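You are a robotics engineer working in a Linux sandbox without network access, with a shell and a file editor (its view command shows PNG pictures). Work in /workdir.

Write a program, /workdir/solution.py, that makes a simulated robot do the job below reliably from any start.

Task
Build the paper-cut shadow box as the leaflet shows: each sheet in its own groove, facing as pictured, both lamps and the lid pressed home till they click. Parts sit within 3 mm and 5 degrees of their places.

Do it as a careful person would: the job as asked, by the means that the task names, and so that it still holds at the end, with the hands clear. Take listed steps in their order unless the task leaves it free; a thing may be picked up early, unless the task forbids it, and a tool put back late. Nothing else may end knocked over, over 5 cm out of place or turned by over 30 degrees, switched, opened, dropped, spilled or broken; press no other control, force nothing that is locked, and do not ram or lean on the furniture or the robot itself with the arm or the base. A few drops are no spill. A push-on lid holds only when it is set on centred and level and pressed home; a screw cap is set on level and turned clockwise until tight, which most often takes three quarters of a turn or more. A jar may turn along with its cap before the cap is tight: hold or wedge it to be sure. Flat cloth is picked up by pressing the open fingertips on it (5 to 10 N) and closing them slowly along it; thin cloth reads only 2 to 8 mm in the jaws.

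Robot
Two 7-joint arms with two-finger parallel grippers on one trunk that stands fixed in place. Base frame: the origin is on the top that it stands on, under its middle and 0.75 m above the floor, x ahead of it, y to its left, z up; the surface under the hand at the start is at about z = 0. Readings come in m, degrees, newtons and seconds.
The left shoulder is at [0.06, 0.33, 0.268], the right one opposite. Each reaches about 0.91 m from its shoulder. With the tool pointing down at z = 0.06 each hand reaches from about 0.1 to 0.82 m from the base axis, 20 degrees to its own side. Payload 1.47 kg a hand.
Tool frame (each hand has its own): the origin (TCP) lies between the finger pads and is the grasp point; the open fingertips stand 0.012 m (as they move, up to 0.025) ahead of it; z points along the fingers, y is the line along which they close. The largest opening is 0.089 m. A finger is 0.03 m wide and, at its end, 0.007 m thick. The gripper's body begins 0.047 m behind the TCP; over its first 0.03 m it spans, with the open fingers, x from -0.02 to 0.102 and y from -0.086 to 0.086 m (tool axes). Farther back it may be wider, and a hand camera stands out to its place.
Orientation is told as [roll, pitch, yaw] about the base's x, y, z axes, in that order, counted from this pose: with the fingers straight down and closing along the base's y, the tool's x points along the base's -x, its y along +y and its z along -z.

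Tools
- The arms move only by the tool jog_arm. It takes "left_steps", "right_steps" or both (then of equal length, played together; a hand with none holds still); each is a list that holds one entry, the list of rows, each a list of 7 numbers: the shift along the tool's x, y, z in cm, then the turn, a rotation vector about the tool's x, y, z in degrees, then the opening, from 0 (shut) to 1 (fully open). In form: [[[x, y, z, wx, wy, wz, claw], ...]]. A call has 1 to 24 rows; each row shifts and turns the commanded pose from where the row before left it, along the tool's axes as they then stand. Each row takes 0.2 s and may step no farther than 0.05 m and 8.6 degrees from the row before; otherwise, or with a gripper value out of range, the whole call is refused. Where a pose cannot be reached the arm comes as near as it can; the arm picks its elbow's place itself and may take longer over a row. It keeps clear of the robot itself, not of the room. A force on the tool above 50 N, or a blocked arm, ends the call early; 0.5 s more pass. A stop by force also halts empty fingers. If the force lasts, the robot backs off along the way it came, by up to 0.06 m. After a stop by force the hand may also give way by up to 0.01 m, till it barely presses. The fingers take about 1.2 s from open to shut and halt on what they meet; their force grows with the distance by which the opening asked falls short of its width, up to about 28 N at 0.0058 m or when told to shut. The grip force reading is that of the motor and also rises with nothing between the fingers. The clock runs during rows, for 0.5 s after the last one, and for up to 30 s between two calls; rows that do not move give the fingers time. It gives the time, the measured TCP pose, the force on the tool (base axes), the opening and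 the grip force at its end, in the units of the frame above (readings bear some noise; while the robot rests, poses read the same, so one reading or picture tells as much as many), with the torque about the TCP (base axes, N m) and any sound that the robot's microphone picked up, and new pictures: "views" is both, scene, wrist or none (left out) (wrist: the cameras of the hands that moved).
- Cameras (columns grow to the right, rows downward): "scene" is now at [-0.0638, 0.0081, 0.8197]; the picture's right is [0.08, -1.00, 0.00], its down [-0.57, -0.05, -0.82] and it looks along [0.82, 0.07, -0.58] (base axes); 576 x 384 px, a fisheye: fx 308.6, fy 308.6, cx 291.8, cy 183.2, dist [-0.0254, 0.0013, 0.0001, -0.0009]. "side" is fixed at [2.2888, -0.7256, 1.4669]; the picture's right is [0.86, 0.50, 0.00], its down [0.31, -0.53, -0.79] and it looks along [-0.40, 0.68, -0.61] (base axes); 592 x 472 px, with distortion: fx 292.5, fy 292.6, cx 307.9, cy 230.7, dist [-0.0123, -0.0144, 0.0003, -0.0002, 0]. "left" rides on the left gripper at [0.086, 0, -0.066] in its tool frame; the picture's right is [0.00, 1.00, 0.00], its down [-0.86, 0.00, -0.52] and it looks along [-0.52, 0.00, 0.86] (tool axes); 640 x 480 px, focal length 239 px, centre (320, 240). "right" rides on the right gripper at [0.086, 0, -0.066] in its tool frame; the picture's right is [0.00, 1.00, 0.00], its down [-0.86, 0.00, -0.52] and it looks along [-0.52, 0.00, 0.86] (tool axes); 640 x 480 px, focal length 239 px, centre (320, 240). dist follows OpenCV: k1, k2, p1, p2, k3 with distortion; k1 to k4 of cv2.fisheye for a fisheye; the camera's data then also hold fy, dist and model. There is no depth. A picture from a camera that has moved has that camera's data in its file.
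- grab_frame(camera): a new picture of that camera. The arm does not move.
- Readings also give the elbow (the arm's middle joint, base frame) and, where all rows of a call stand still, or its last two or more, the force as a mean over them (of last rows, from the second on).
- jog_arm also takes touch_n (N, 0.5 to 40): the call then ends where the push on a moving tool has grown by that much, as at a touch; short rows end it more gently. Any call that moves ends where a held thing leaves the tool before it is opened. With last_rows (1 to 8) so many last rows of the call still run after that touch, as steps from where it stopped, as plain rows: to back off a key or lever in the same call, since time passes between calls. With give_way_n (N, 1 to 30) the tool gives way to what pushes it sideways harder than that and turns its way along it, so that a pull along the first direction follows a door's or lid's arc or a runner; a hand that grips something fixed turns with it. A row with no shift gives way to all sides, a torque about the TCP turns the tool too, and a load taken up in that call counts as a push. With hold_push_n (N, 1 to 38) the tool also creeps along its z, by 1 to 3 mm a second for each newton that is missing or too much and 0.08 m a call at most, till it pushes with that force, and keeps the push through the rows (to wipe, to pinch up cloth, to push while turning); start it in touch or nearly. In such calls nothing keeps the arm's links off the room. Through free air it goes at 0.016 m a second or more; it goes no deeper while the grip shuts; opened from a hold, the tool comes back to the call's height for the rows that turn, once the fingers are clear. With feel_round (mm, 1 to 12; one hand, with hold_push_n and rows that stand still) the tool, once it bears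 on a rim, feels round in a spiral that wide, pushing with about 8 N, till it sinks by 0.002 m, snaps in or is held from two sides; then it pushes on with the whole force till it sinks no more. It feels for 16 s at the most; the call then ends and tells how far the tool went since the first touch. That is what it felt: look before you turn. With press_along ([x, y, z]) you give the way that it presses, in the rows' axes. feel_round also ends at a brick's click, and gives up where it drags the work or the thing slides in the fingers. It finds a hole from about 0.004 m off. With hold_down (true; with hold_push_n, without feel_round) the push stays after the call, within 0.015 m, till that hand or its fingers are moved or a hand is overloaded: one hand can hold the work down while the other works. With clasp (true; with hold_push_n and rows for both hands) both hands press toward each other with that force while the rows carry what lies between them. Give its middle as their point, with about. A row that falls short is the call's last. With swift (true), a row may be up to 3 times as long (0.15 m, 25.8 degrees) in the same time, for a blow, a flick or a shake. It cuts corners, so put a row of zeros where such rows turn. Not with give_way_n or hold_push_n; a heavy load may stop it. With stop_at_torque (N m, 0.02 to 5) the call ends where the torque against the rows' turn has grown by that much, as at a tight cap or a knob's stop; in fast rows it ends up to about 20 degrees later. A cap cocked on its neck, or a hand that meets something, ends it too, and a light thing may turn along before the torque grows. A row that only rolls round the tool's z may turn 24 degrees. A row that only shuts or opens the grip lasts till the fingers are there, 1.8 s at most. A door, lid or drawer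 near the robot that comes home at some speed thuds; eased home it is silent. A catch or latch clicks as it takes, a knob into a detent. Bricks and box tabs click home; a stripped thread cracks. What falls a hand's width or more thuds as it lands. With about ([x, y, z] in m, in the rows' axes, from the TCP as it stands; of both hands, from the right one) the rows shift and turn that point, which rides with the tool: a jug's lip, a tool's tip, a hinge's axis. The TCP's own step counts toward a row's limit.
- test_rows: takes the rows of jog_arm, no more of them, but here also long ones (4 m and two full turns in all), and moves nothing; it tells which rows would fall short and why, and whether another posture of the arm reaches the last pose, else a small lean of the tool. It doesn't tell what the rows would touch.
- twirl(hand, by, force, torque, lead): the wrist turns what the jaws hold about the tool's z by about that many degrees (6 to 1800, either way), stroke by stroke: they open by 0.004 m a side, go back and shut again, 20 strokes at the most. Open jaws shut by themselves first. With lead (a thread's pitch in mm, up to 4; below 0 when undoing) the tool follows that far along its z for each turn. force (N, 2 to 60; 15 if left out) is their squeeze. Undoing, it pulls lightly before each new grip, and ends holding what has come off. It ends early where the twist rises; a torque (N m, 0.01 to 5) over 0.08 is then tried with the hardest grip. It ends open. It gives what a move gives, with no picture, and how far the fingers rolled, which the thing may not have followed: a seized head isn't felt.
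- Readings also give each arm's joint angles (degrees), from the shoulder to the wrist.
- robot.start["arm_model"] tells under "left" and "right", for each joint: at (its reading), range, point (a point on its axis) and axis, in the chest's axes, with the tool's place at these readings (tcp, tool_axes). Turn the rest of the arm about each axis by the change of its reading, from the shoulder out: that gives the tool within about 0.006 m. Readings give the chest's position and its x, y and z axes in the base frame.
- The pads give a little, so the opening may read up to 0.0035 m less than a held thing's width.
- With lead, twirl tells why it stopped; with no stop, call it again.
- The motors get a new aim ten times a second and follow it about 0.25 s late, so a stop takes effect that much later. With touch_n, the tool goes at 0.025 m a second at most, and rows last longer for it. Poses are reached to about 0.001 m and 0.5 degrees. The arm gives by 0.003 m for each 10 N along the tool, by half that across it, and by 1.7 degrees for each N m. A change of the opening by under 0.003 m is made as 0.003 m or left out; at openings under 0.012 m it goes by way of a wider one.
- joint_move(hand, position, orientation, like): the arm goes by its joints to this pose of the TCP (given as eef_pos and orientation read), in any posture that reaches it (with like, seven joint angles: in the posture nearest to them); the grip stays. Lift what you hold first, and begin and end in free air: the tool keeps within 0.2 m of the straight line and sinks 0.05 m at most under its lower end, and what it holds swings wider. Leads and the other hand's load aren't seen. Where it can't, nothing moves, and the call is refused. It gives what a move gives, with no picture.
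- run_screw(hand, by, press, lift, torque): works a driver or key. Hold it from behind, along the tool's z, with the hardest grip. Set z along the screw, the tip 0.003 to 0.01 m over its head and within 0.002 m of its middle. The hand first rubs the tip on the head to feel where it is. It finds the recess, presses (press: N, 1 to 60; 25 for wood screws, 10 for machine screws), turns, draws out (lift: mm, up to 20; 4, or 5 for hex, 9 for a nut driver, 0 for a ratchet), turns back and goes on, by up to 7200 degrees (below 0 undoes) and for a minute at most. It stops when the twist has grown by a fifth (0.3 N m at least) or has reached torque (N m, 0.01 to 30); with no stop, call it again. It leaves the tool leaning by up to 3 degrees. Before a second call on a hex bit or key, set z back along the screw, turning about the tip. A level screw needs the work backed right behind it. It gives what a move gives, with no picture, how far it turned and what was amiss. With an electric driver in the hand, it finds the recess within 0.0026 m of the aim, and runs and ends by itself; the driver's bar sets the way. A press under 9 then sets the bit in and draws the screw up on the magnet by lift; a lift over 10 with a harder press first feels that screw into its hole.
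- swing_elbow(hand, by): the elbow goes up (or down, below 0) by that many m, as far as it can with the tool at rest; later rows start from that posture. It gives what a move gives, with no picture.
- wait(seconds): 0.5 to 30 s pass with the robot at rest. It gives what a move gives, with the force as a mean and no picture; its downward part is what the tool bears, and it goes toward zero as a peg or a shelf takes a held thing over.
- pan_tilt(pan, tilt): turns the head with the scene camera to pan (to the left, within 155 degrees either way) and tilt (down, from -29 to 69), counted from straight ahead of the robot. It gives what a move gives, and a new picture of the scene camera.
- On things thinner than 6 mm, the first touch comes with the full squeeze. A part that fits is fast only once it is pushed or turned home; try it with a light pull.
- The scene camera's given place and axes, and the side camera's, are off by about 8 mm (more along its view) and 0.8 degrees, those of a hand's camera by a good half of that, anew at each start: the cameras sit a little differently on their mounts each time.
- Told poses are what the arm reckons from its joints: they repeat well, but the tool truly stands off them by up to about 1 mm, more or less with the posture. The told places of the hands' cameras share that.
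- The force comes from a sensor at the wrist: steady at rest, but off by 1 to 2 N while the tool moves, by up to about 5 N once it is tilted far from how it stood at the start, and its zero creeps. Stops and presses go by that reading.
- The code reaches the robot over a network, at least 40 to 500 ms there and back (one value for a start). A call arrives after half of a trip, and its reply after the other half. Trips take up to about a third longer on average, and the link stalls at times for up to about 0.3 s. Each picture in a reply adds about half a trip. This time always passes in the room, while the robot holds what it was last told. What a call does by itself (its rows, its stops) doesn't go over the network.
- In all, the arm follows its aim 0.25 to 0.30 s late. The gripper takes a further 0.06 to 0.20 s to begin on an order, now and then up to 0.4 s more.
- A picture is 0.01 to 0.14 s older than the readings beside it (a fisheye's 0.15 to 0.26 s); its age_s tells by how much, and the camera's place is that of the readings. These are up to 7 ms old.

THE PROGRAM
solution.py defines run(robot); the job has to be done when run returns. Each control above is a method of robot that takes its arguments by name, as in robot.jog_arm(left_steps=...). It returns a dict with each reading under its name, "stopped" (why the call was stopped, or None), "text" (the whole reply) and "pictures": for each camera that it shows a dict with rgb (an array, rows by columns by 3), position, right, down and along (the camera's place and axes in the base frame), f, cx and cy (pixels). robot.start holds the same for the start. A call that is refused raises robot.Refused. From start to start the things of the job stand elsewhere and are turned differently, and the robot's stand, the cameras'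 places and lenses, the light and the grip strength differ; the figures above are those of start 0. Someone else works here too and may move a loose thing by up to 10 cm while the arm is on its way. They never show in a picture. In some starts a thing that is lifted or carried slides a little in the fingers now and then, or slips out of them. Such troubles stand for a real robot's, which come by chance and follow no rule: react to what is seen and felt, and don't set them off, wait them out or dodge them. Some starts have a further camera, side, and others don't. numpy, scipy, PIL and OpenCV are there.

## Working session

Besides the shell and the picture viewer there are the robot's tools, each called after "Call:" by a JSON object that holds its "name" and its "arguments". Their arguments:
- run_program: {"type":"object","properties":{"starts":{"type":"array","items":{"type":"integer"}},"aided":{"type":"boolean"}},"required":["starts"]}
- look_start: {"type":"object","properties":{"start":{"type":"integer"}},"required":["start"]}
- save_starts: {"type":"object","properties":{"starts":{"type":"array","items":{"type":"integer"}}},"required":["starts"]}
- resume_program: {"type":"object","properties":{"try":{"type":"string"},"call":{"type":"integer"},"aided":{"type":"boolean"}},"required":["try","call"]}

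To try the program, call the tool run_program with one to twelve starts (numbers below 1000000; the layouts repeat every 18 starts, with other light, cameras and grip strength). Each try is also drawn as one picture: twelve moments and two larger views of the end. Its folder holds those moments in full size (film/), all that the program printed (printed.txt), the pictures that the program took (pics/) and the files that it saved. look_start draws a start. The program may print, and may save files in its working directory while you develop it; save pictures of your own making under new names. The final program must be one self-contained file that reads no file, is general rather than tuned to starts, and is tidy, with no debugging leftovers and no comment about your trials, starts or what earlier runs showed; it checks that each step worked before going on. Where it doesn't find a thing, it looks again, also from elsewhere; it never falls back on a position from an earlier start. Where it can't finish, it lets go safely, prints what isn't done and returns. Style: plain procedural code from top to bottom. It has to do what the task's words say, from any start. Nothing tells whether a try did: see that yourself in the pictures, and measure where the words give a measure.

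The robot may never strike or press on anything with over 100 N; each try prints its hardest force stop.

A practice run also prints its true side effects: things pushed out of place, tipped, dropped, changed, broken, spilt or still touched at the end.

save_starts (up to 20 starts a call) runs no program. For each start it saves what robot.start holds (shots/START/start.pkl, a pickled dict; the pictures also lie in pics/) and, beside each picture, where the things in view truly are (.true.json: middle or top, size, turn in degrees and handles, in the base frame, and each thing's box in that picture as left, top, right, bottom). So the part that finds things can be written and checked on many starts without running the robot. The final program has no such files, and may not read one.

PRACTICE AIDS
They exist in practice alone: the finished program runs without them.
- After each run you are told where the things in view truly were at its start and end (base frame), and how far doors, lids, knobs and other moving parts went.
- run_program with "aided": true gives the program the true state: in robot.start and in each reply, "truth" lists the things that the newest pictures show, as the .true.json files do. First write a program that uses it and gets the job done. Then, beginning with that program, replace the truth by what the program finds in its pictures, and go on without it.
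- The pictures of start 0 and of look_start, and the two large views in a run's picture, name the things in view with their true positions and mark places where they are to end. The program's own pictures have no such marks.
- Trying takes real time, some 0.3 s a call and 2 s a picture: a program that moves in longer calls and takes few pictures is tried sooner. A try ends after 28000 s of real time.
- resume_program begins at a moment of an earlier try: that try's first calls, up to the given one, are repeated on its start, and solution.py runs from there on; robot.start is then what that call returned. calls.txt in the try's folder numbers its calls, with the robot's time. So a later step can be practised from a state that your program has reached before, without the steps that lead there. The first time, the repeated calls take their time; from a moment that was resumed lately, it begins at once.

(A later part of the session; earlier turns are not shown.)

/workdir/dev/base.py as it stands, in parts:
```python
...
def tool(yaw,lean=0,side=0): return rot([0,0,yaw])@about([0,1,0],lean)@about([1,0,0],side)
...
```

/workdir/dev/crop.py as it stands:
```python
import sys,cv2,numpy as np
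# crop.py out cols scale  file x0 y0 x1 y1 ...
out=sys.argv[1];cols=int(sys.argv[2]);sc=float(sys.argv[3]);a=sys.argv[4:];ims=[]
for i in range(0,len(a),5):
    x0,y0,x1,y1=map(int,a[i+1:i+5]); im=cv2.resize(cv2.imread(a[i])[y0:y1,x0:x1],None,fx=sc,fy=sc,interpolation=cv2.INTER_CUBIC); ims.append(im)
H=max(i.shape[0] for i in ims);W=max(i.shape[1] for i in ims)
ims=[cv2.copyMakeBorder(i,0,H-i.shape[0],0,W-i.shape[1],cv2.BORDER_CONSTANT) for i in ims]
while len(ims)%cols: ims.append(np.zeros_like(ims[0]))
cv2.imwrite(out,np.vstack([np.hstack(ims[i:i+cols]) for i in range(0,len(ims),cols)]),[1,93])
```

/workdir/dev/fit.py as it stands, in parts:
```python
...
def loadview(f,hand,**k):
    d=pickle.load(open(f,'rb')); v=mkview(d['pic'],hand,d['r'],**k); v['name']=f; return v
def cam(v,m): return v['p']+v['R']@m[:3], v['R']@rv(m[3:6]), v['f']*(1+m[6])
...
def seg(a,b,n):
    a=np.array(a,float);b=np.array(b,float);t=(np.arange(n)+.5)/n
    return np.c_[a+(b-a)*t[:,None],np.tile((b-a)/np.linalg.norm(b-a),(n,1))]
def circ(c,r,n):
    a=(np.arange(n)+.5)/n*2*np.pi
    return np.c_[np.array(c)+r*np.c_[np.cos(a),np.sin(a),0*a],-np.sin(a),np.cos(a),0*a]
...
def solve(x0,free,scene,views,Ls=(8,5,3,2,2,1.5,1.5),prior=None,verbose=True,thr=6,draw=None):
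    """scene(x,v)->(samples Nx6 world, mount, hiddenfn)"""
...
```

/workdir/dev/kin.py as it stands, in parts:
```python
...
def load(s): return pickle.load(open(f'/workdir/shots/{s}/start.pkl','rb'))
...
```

View /workdir/view/a.png

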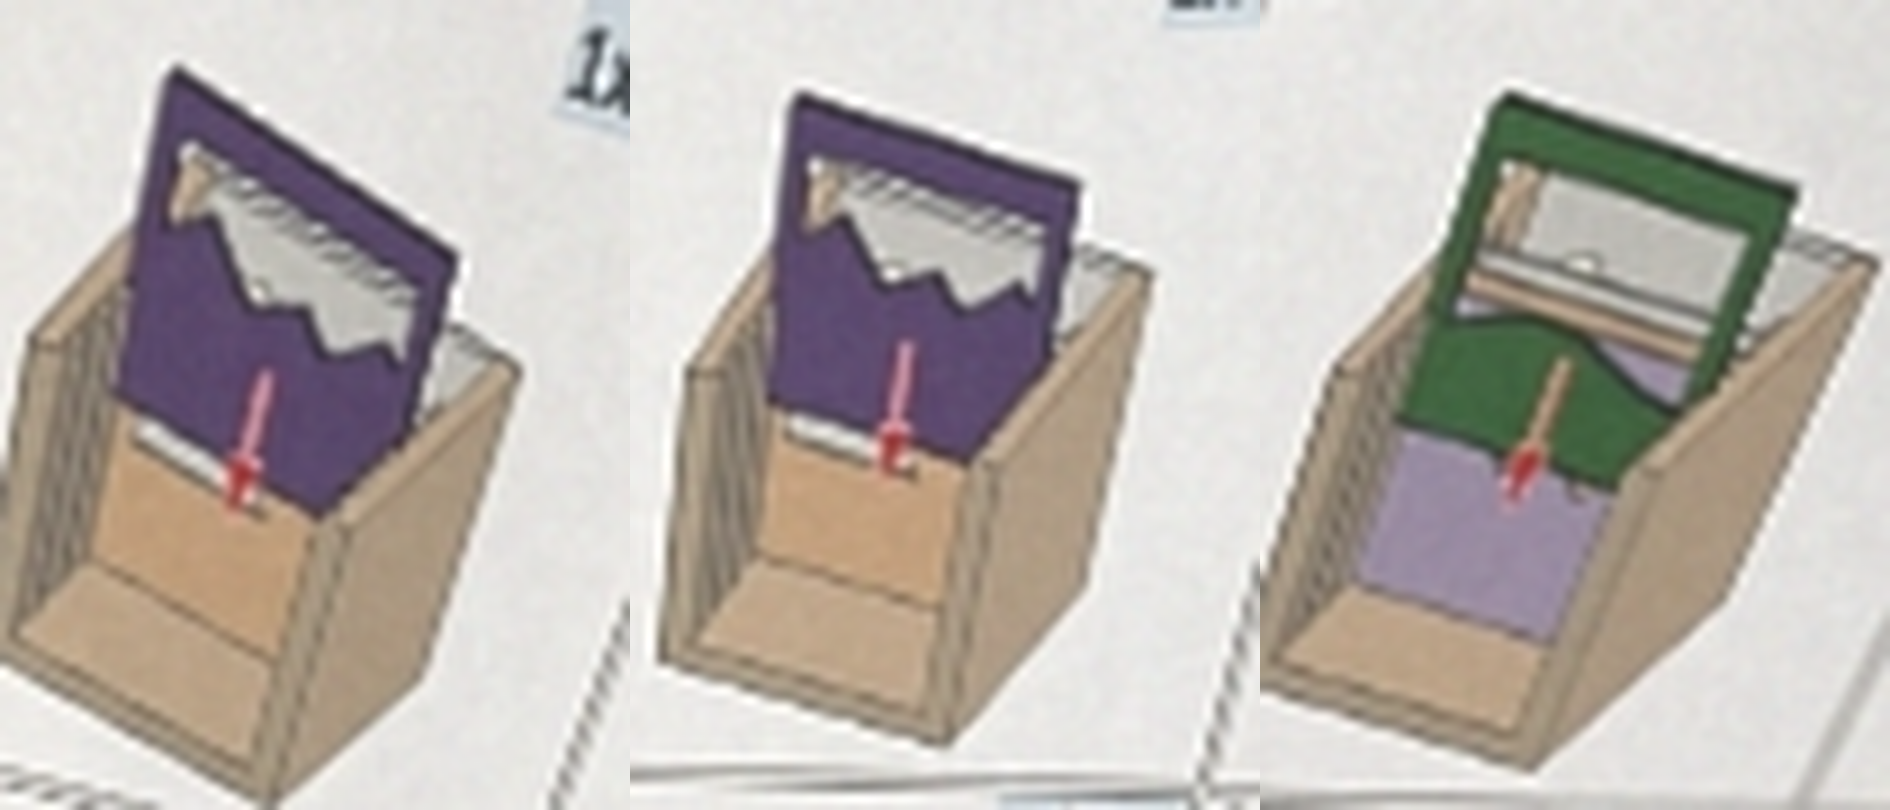

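```bash
cd /workdir && python - <<'EOF'
import sys,json; sys.path.insert(0,'dev')
from kin import *
from base import tool,about
np.set_printoptions(precision=4,suppress=True,linewidth=200)
s=load(9); m=s['arm_model']['right']; print({k:np.array(v).shape for k,v in m.items()}); print(np.c_[m['point'],m['axis'],m['range'],m['at']]); print(m['tcp'],m['tool_axes'])
print([ (k,load(k)['chest position'],load(k)['arm_model']['right']['point'][1]) for k in (0,1,2,3,17,20)])
def slack(hand,p,R):
    sh=np.array([.06,.33 if hand=='left' else -.33,.268]); d=p-.247*R[:,2]-sh; a=d@R[:,2]; r=np.linalg.norm(d-a*R[:,2])
    return .649-np.hypot(a,r-.076)
a=np.radians(3.3); n=np.array([np.cos(a),np.sin(a),0]);w=np.array([-n[1],n[0],0]);z=np.array([0,0,1.])
for F in [(.66,0.001),(.61,.051),(.61,-.099),(.56,.051)]:
    F=np.r_[F,0]; K=F+[0.004,-0.241,0]; print('frame',F)
    for lean in (0,15,25,35,45):
        R=tool(-86.7,lean); t=lambda top:top-.014*z-.025*R[:,2]
        print(lean,*[f'{nm} {slack("right",t(P),R)*1000:.0f}' for nm,P in [('blue',K+.135*n+.122*z),('blue exit',K+.135*n+.155*z),('blue up',K+.135*n+.25*z),('purple',K+.09*n+.122*z),('purple exit',K+.09*n+.155*z),('purple up',K+.09*n+.25*z),('g6 hover',F+.058*n+.256*z),('g6 home',F+.058*n+.14*z),('g4 hover',F+.032*n+.256*z)]])
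    print('left',*[f'{nm} {slack("left",P,tool(183))*1000:.0f}' for nm,P in [('sock hover',F-.044*n-.036*w+.25*z),('lid hover',F+.2*z),('lid',F+.17*z)]])
for D in [(.703,.333),(.706,.155),(.687,.238),(.79,.2)]: print(D,slack('left',np.r_[D,.05],tool(0)),slack('left',np.r_[D,.2],tool(0)))
EOF
```

```text
{'at': (7,), 'range': (7, 2), 'point': (7, 3), 'axis': (7, 3), 'slides': (7,), 'tcp': (3,), 'tool_axes': (3, 3)}
[[   0.06     -0.33      0.        0.        0.        1.     -175.      175.       61.32  ]
 [   0.06     -0.33      0.       -0.8773    0.4799    0.     -116.      118.      -29.42  ]
 [  -0.0091   -0.4563    0.2552   -0.2357   -0.431     0.871  -175.      175.      -23.52  ]
 [   0.0294   -0.4295    0.2789   -0.6377    0.745     0.196    -3.      181.      121.97  ]
 [   0.2999   -0.2109    0.3275    0.7469    0.6602   -0.0792 -175.      175.      -11.28  ]
 [   0.2999   -0.2109    0.3275   -0.6622    0.7493    0.0011  -95.      178.       85.46  ]
 [   0.3567   -0.1605    0.2305   -0.0008    0.0008   -1.     -175.      175.     -138.67  ]]
[0.3566, -0.1603, 0.0807] [[-1.0, -0.0024, 0.0008], [-0.0024, 1.0, 0.0008], [-0.0008, 0.0008, -1.0]]
[(0, [-0.0, 0.0, 0.268], [0.06, -0.33, 0.0]), (1, [-0.0003, 0.0, 0.2678], [0.06, -0.33, 0.0]), (2, [-0.0001, 0.0001, 0.2678], [0.06, -0.33, 0.0]), (3, [-0.0001, -0.0, 0.2682], [0.06, -0.33, 0.0]), (17, [0.0, 0.0002, 0.2681], [0.06, -0.33, 0.0]), (20, [-0.0001, -0.0, 0.268], [0.06, -0.33, 0.0])]
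frame [0.66  0.001 0.   ]
0 blue -30 blue exit -36 blue up -62 purple 15 purple exit 8 purple up -20 g6 hover -57 g6 home -26 g4 hover -35
15 blue -26 blue exit -32 blue up -57 purple 18 purple exit 12 purple up -15 g6 hover -28 g6 home 2 g4 hover -5
25 blue -26 blue exit -31 blue up -54 purple 18 purple exit 13 purple up -12 g6 hover -10 g6 home 17 g4 hover 14
35 blue -29 blue exit -32 blue up -52 purple 16 purple exit 12 purple up -10 g6 hover 7 g6 home 30 g4 hover 31
45 blue -33 blue exit -35 blue up -51 purple 12 purple exit 9 purple up -8 g6 hover 21 g6 home 39 g4 hover 46
left sock hover 14 lid hover 15 lid 23
frame [0.61  0.051 0.   ]
0 blue 11 blue exit 4 blue up -24 purple 54 purple exit 47 purple up 18 g6 hover -40 g6 home -7 g4 hover -19
15 blue 20 blue exit 14 blue up -13 purple 64 purple exit 57 purple up 29 g6 hover -4 g6 home 26 g4 hover 18
25 blue 23 blue exit 18 blue up -7 purple 67 purple exit 62 purple up 36 g6 hover 18 g6 home 46 g4 hover 41
35 blue 24 blue exit 20 blue up -1 purple 68 purple exit 64 purple up 42 g6 hover 38 g6 home 62 g4 hover 62
45 blue 22 blue exit 20 blue up 3 purple 67 purple exit 64 purple up 46 g6 hover 56 g6 home 74 g4 hover 80
left sock hover 78 lid hover 79 lid 88
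frame [ 0.61  -0.099  0.   ]
0 blue 26 blue exit 19 blue up -9 purple 70 purple exit 63 purple up 32 g6 hover 23 g6 home 59 g4 hover 46
15 blue 19 blue exit 13 blue up -14 purple 63 purple exit 56 purple up 27 g6 hover 45 g6 home 79 g4 hover 68
25 blue 13 blue exit 7 blue up -18 purple 56 purple exit 50 purple up 24 g6 hover 59 g6 home 90 g4 hover 83
35 blue 5 blue exit 0 blue up -21 purple 47 purple exit 42 purple up 20 g6 hover 71 g6 home 98 g4 hover 95
45 blue -5 blue exit -8 blue up -25 purple 37 purple exit 34 purple up 16 g6 hover 81 g6 home 102 g4 hover 106
left sock hover -7 lid hover 2 lid 10
frame [0.56  0.051 0.   ]
0 blue 59 blue exit 51 blue up 22 purple 102 purple exit 94 purple up 62 g6 hover -1 g6 home 34 g4 hover 20
15 blue 69 blue exit 62 blue up 33 purple 113 purple exit 106 purple up 75 g6 hover 37 g6 home 70 g4 hover 59
25 blue 72 blue exit 67 blue up 40 purple 117 purple exit 111 purple up 82 g6 hover 61 g6 home 91 g4 hover 83
35 blue 74 blue exit 69 blue up 47 purple 118 purple exit 113 purple up 89 g6 hover 83 g6 home 108 g4 hover 106
45 blue 72 blue exit 69 blue up 51 purple 117 purple exit 113 purple up 94 g6 hover 102 g6 home 122 g4 hover 126
left sock hover 116 lid hover 121 lid 131
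(0.703, 0.333) 0.08125187253309163 0.05440943814908994
(0.706, 0.155) 0.05500771027698248 0.029301008351318103
(0.687, 0.238) 0.09053288008669225 0.06326497114799012
(0.79, 0.2) -0.017116566777577447 -0.04013807073441156
```

```bash
cd /workdir && python dev/crop.py view/a.png 4 4 runs/005_start9/x_l0d.png 265 220 385 400 runs/005_start9/x_l0f.png 265 200 385 400 runs/005_start9/x_l0c.png 40 210 230 400 runs/009_start27/x_s0dL.png 480 0 600 110
```

```text
(no output)
```

View /workdir/view/a.png

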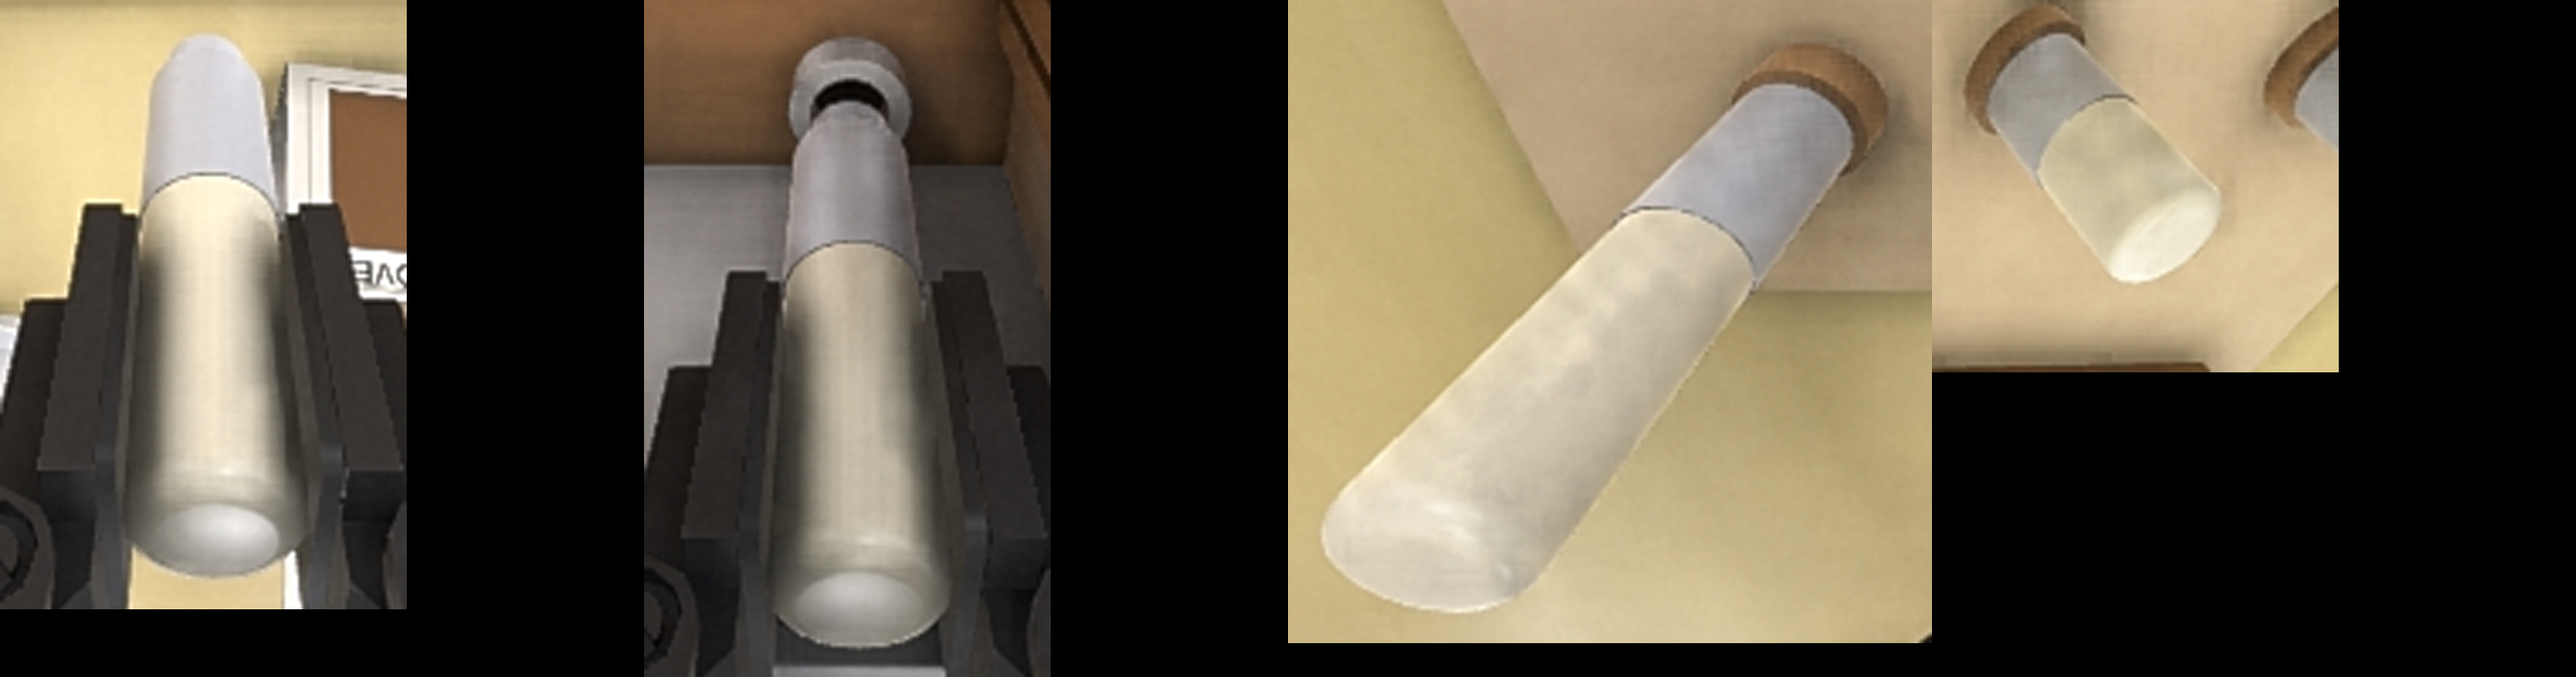

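```bash
cd /workdir && cat > dev/m_lamp.py <<'EOF'
import sys,glob; sys.path.insert(0,'dev')
from fit import *
M=np.array([-2.09,-2.88,5.85,5.05,-9.97,3.07,0,0])/1000
def sil(eye,c,r,z0,z1,n):
    d=np.array([eye[0]-c[0],eye[1]-c[1],0]);L=np.linalg.norm(d);d/=L;t=np.array([-d[1],d[0],0]);k=r/L
    return np.vstack([seg(np.r_[c,z0]+r*(k*d+s*np.sqrt(1-k*k)*t),np.r_[c,z1]+r*(k*d+s*np.sqrt(1-k*k)*t),n) for s in(1,-1)])
def cosang(eye,E,c):
    a=E[:,:2]-c;b=eye[:2]-c; return a@b/np.linalg.norm(a,axis=1)/np.linalg.norm(b)
def lamp(x,v):
    p,_,_=cam(v,M);Es=[];H=[]
    for k in v['lamps']:
        c=np.array([x[k+'x'],x[k+'y']]); z=.012; held=k==v.get('held')
        if held: d=v['p']-v['ref']['p']; c=c+d[:2]; z+=d[2]
        L=[(sil(p,c,x['r1'],z+.018,z+.047,10),0),(sil(p,c,x['r2'],z+.054,z+.092,12),0),(circ([*c,z+x['zj']],.0107,40),.3),(circ([*c,z+x['zt']],x['rt'],40),-.1)]
        if held: L+=[(circ([*c,z+x['zp']],x['rp'],40),.6)]
        else: L+=[(circ([*c,z+x['zb']],.011,40),.3),(circ([*c,z],x['rh'],40),.3)]
        for E,mode in L:
            Es.append(E);f=cosang(p,E,c);H.append(np.zeros(len(E),bool) if mode==0 else f<mode if mode>0 else f>mode)
    return np.vstack(Es),M,lambda p:np.concatenate(H)
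V=[]
def add(f,lamps,**k):
    v=loadview(f,'left'); v['lamps']=lamps; v.update(k); V.append(v); return v
for n in['lamp0','lamp1','lid0','L07','L09','L10','L11','L01']: add('runs/003_start9/x_'+n+'.pkl','ab')
D='runs/005_start9/x_'
add(D+'l0a.pkl','ab'); add(D+'l1a.pkl','b'); add(D+'l0b.pkl','ab'); add(D+'l1b.pkl','b')
a=loadview(D+'l0c.pkl','left'); b=loadview(D+'l1c.pkl','left')
for n in 'def':
    add(D+f'l0{n}.pkl','a',held='a',ref=a); add(D+f'l1{n}.pkl','b',held='b',ref=b)
for v in V:
    if 'held' in v or v['name'][-5]=='b': v['mask']=np.zeros((480,640),bool)
x=dict(ax=.380,ay=.2335,bx=.3748,by=.3236,r1=.011,r2=.0105,rh=.0127,zj=.0505,zt=.097,rt=.0095,zb=.013,zp=.001,rp=.008)
x=solve(x,list(x),lamp,V,Ls=(4,3,2,2,1.5),draw='la',prior=dict(zp=.001))
EOF
python dev/m_lamp.py; python dev/m_rest.py | grep -A1 '^n ' | grep -v '^--'; python dev/crop.py view/a.png 3 1.3 view/la_l0d.png 780 640 1180 1200 view/la_l1f.png 780 640 1180 1200 view/la_l0b.png 100 600 1150 1200
```

```text
n 2730 mad 0.27472212053938216 in 0.8886446886446886
ax=379.78(0.03)  ay=233.64(0.01)  bx=374.56(0.02)  by=323.62(0.01)  r1=10.97(0.02)  r2=10.57(0.01)  rh=12.96(0.03)  zj=50.56(0.03)  zt=97.64(0.03)  rt=8.78(0.04)  zb=12.92(0.05)  zp=0.93(0.36)  rp=7.62(0.18)
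amp0.pkl 224 0.16; amp1.pkl 212 0.29; lid0.pkl 195 0.22; _L07.pkl 176 0.12; _L09.pkl 154 0.17; _L10.pkl 225 0.42; _L11.pkl 210 0.2; _L01.pkl 187 0.28; _l0a.pkl 224 0.18; _l1a.pkl 109 0.4; _l0b.pkl 223 0.27; _l1b.pkl 111 0.35; _l0d.pkl 88 0.39; _l1d.pkl 86 0.32; _l0e.pkl 78 0.52; _l1e.pkl 77 0.63; _l0f.pkl 75 0.6; _l1f.pkl 76 0.48; 
n 1394 mad 0.585822056883625 in 0.5674318507890961
ax=379.67(0.03)  ay=233.69(0.02)  bx=374.48(0.04)  by=323.73(0.03)
n 1384 mad 0.21996933233461147 in 0.9429190751445087
ax=379.97(0.04)  ay=233.55(0.02)  bx=374.76(0.05)  by=323.56(0.04)  r1=10.83(0.03)  r2=10.50(0.02)  rh=12.68(0.05)  zj=62.49(0.06)  zt=109.45(0.07)  rt=9.25(0.08)  z0=12.02(0.09)  zb=24.96(0.07)
n 922 mad 0.20990677972342237 in 0.8568329718004338
x=547.20(0.03)  y=288.78(0.05)  yaw=58.39(0.43)  A=75.58(0.04)  W=90.83(0.04)  zt=26.15(0.09)  z0=11.34(0.17)  rk=10.62(0.07)  zk=48.36(0.21)  rkt=12.89(0.07)
n 3153 mad 0.22130684557534852 in 0.9289565493181098
x=514.41(0.01)  y=-189.50(0.04)  yaw=57.16(0.14)  pitch=45.10(0.01)  t=1.31(0.01)  W=71.91(0.04)  zt=122.01(0.04)  sl=3.80(0.03)  ro=72.02(0.04)  ri=60.13(0.04)  zr=42.17(0.06)
```

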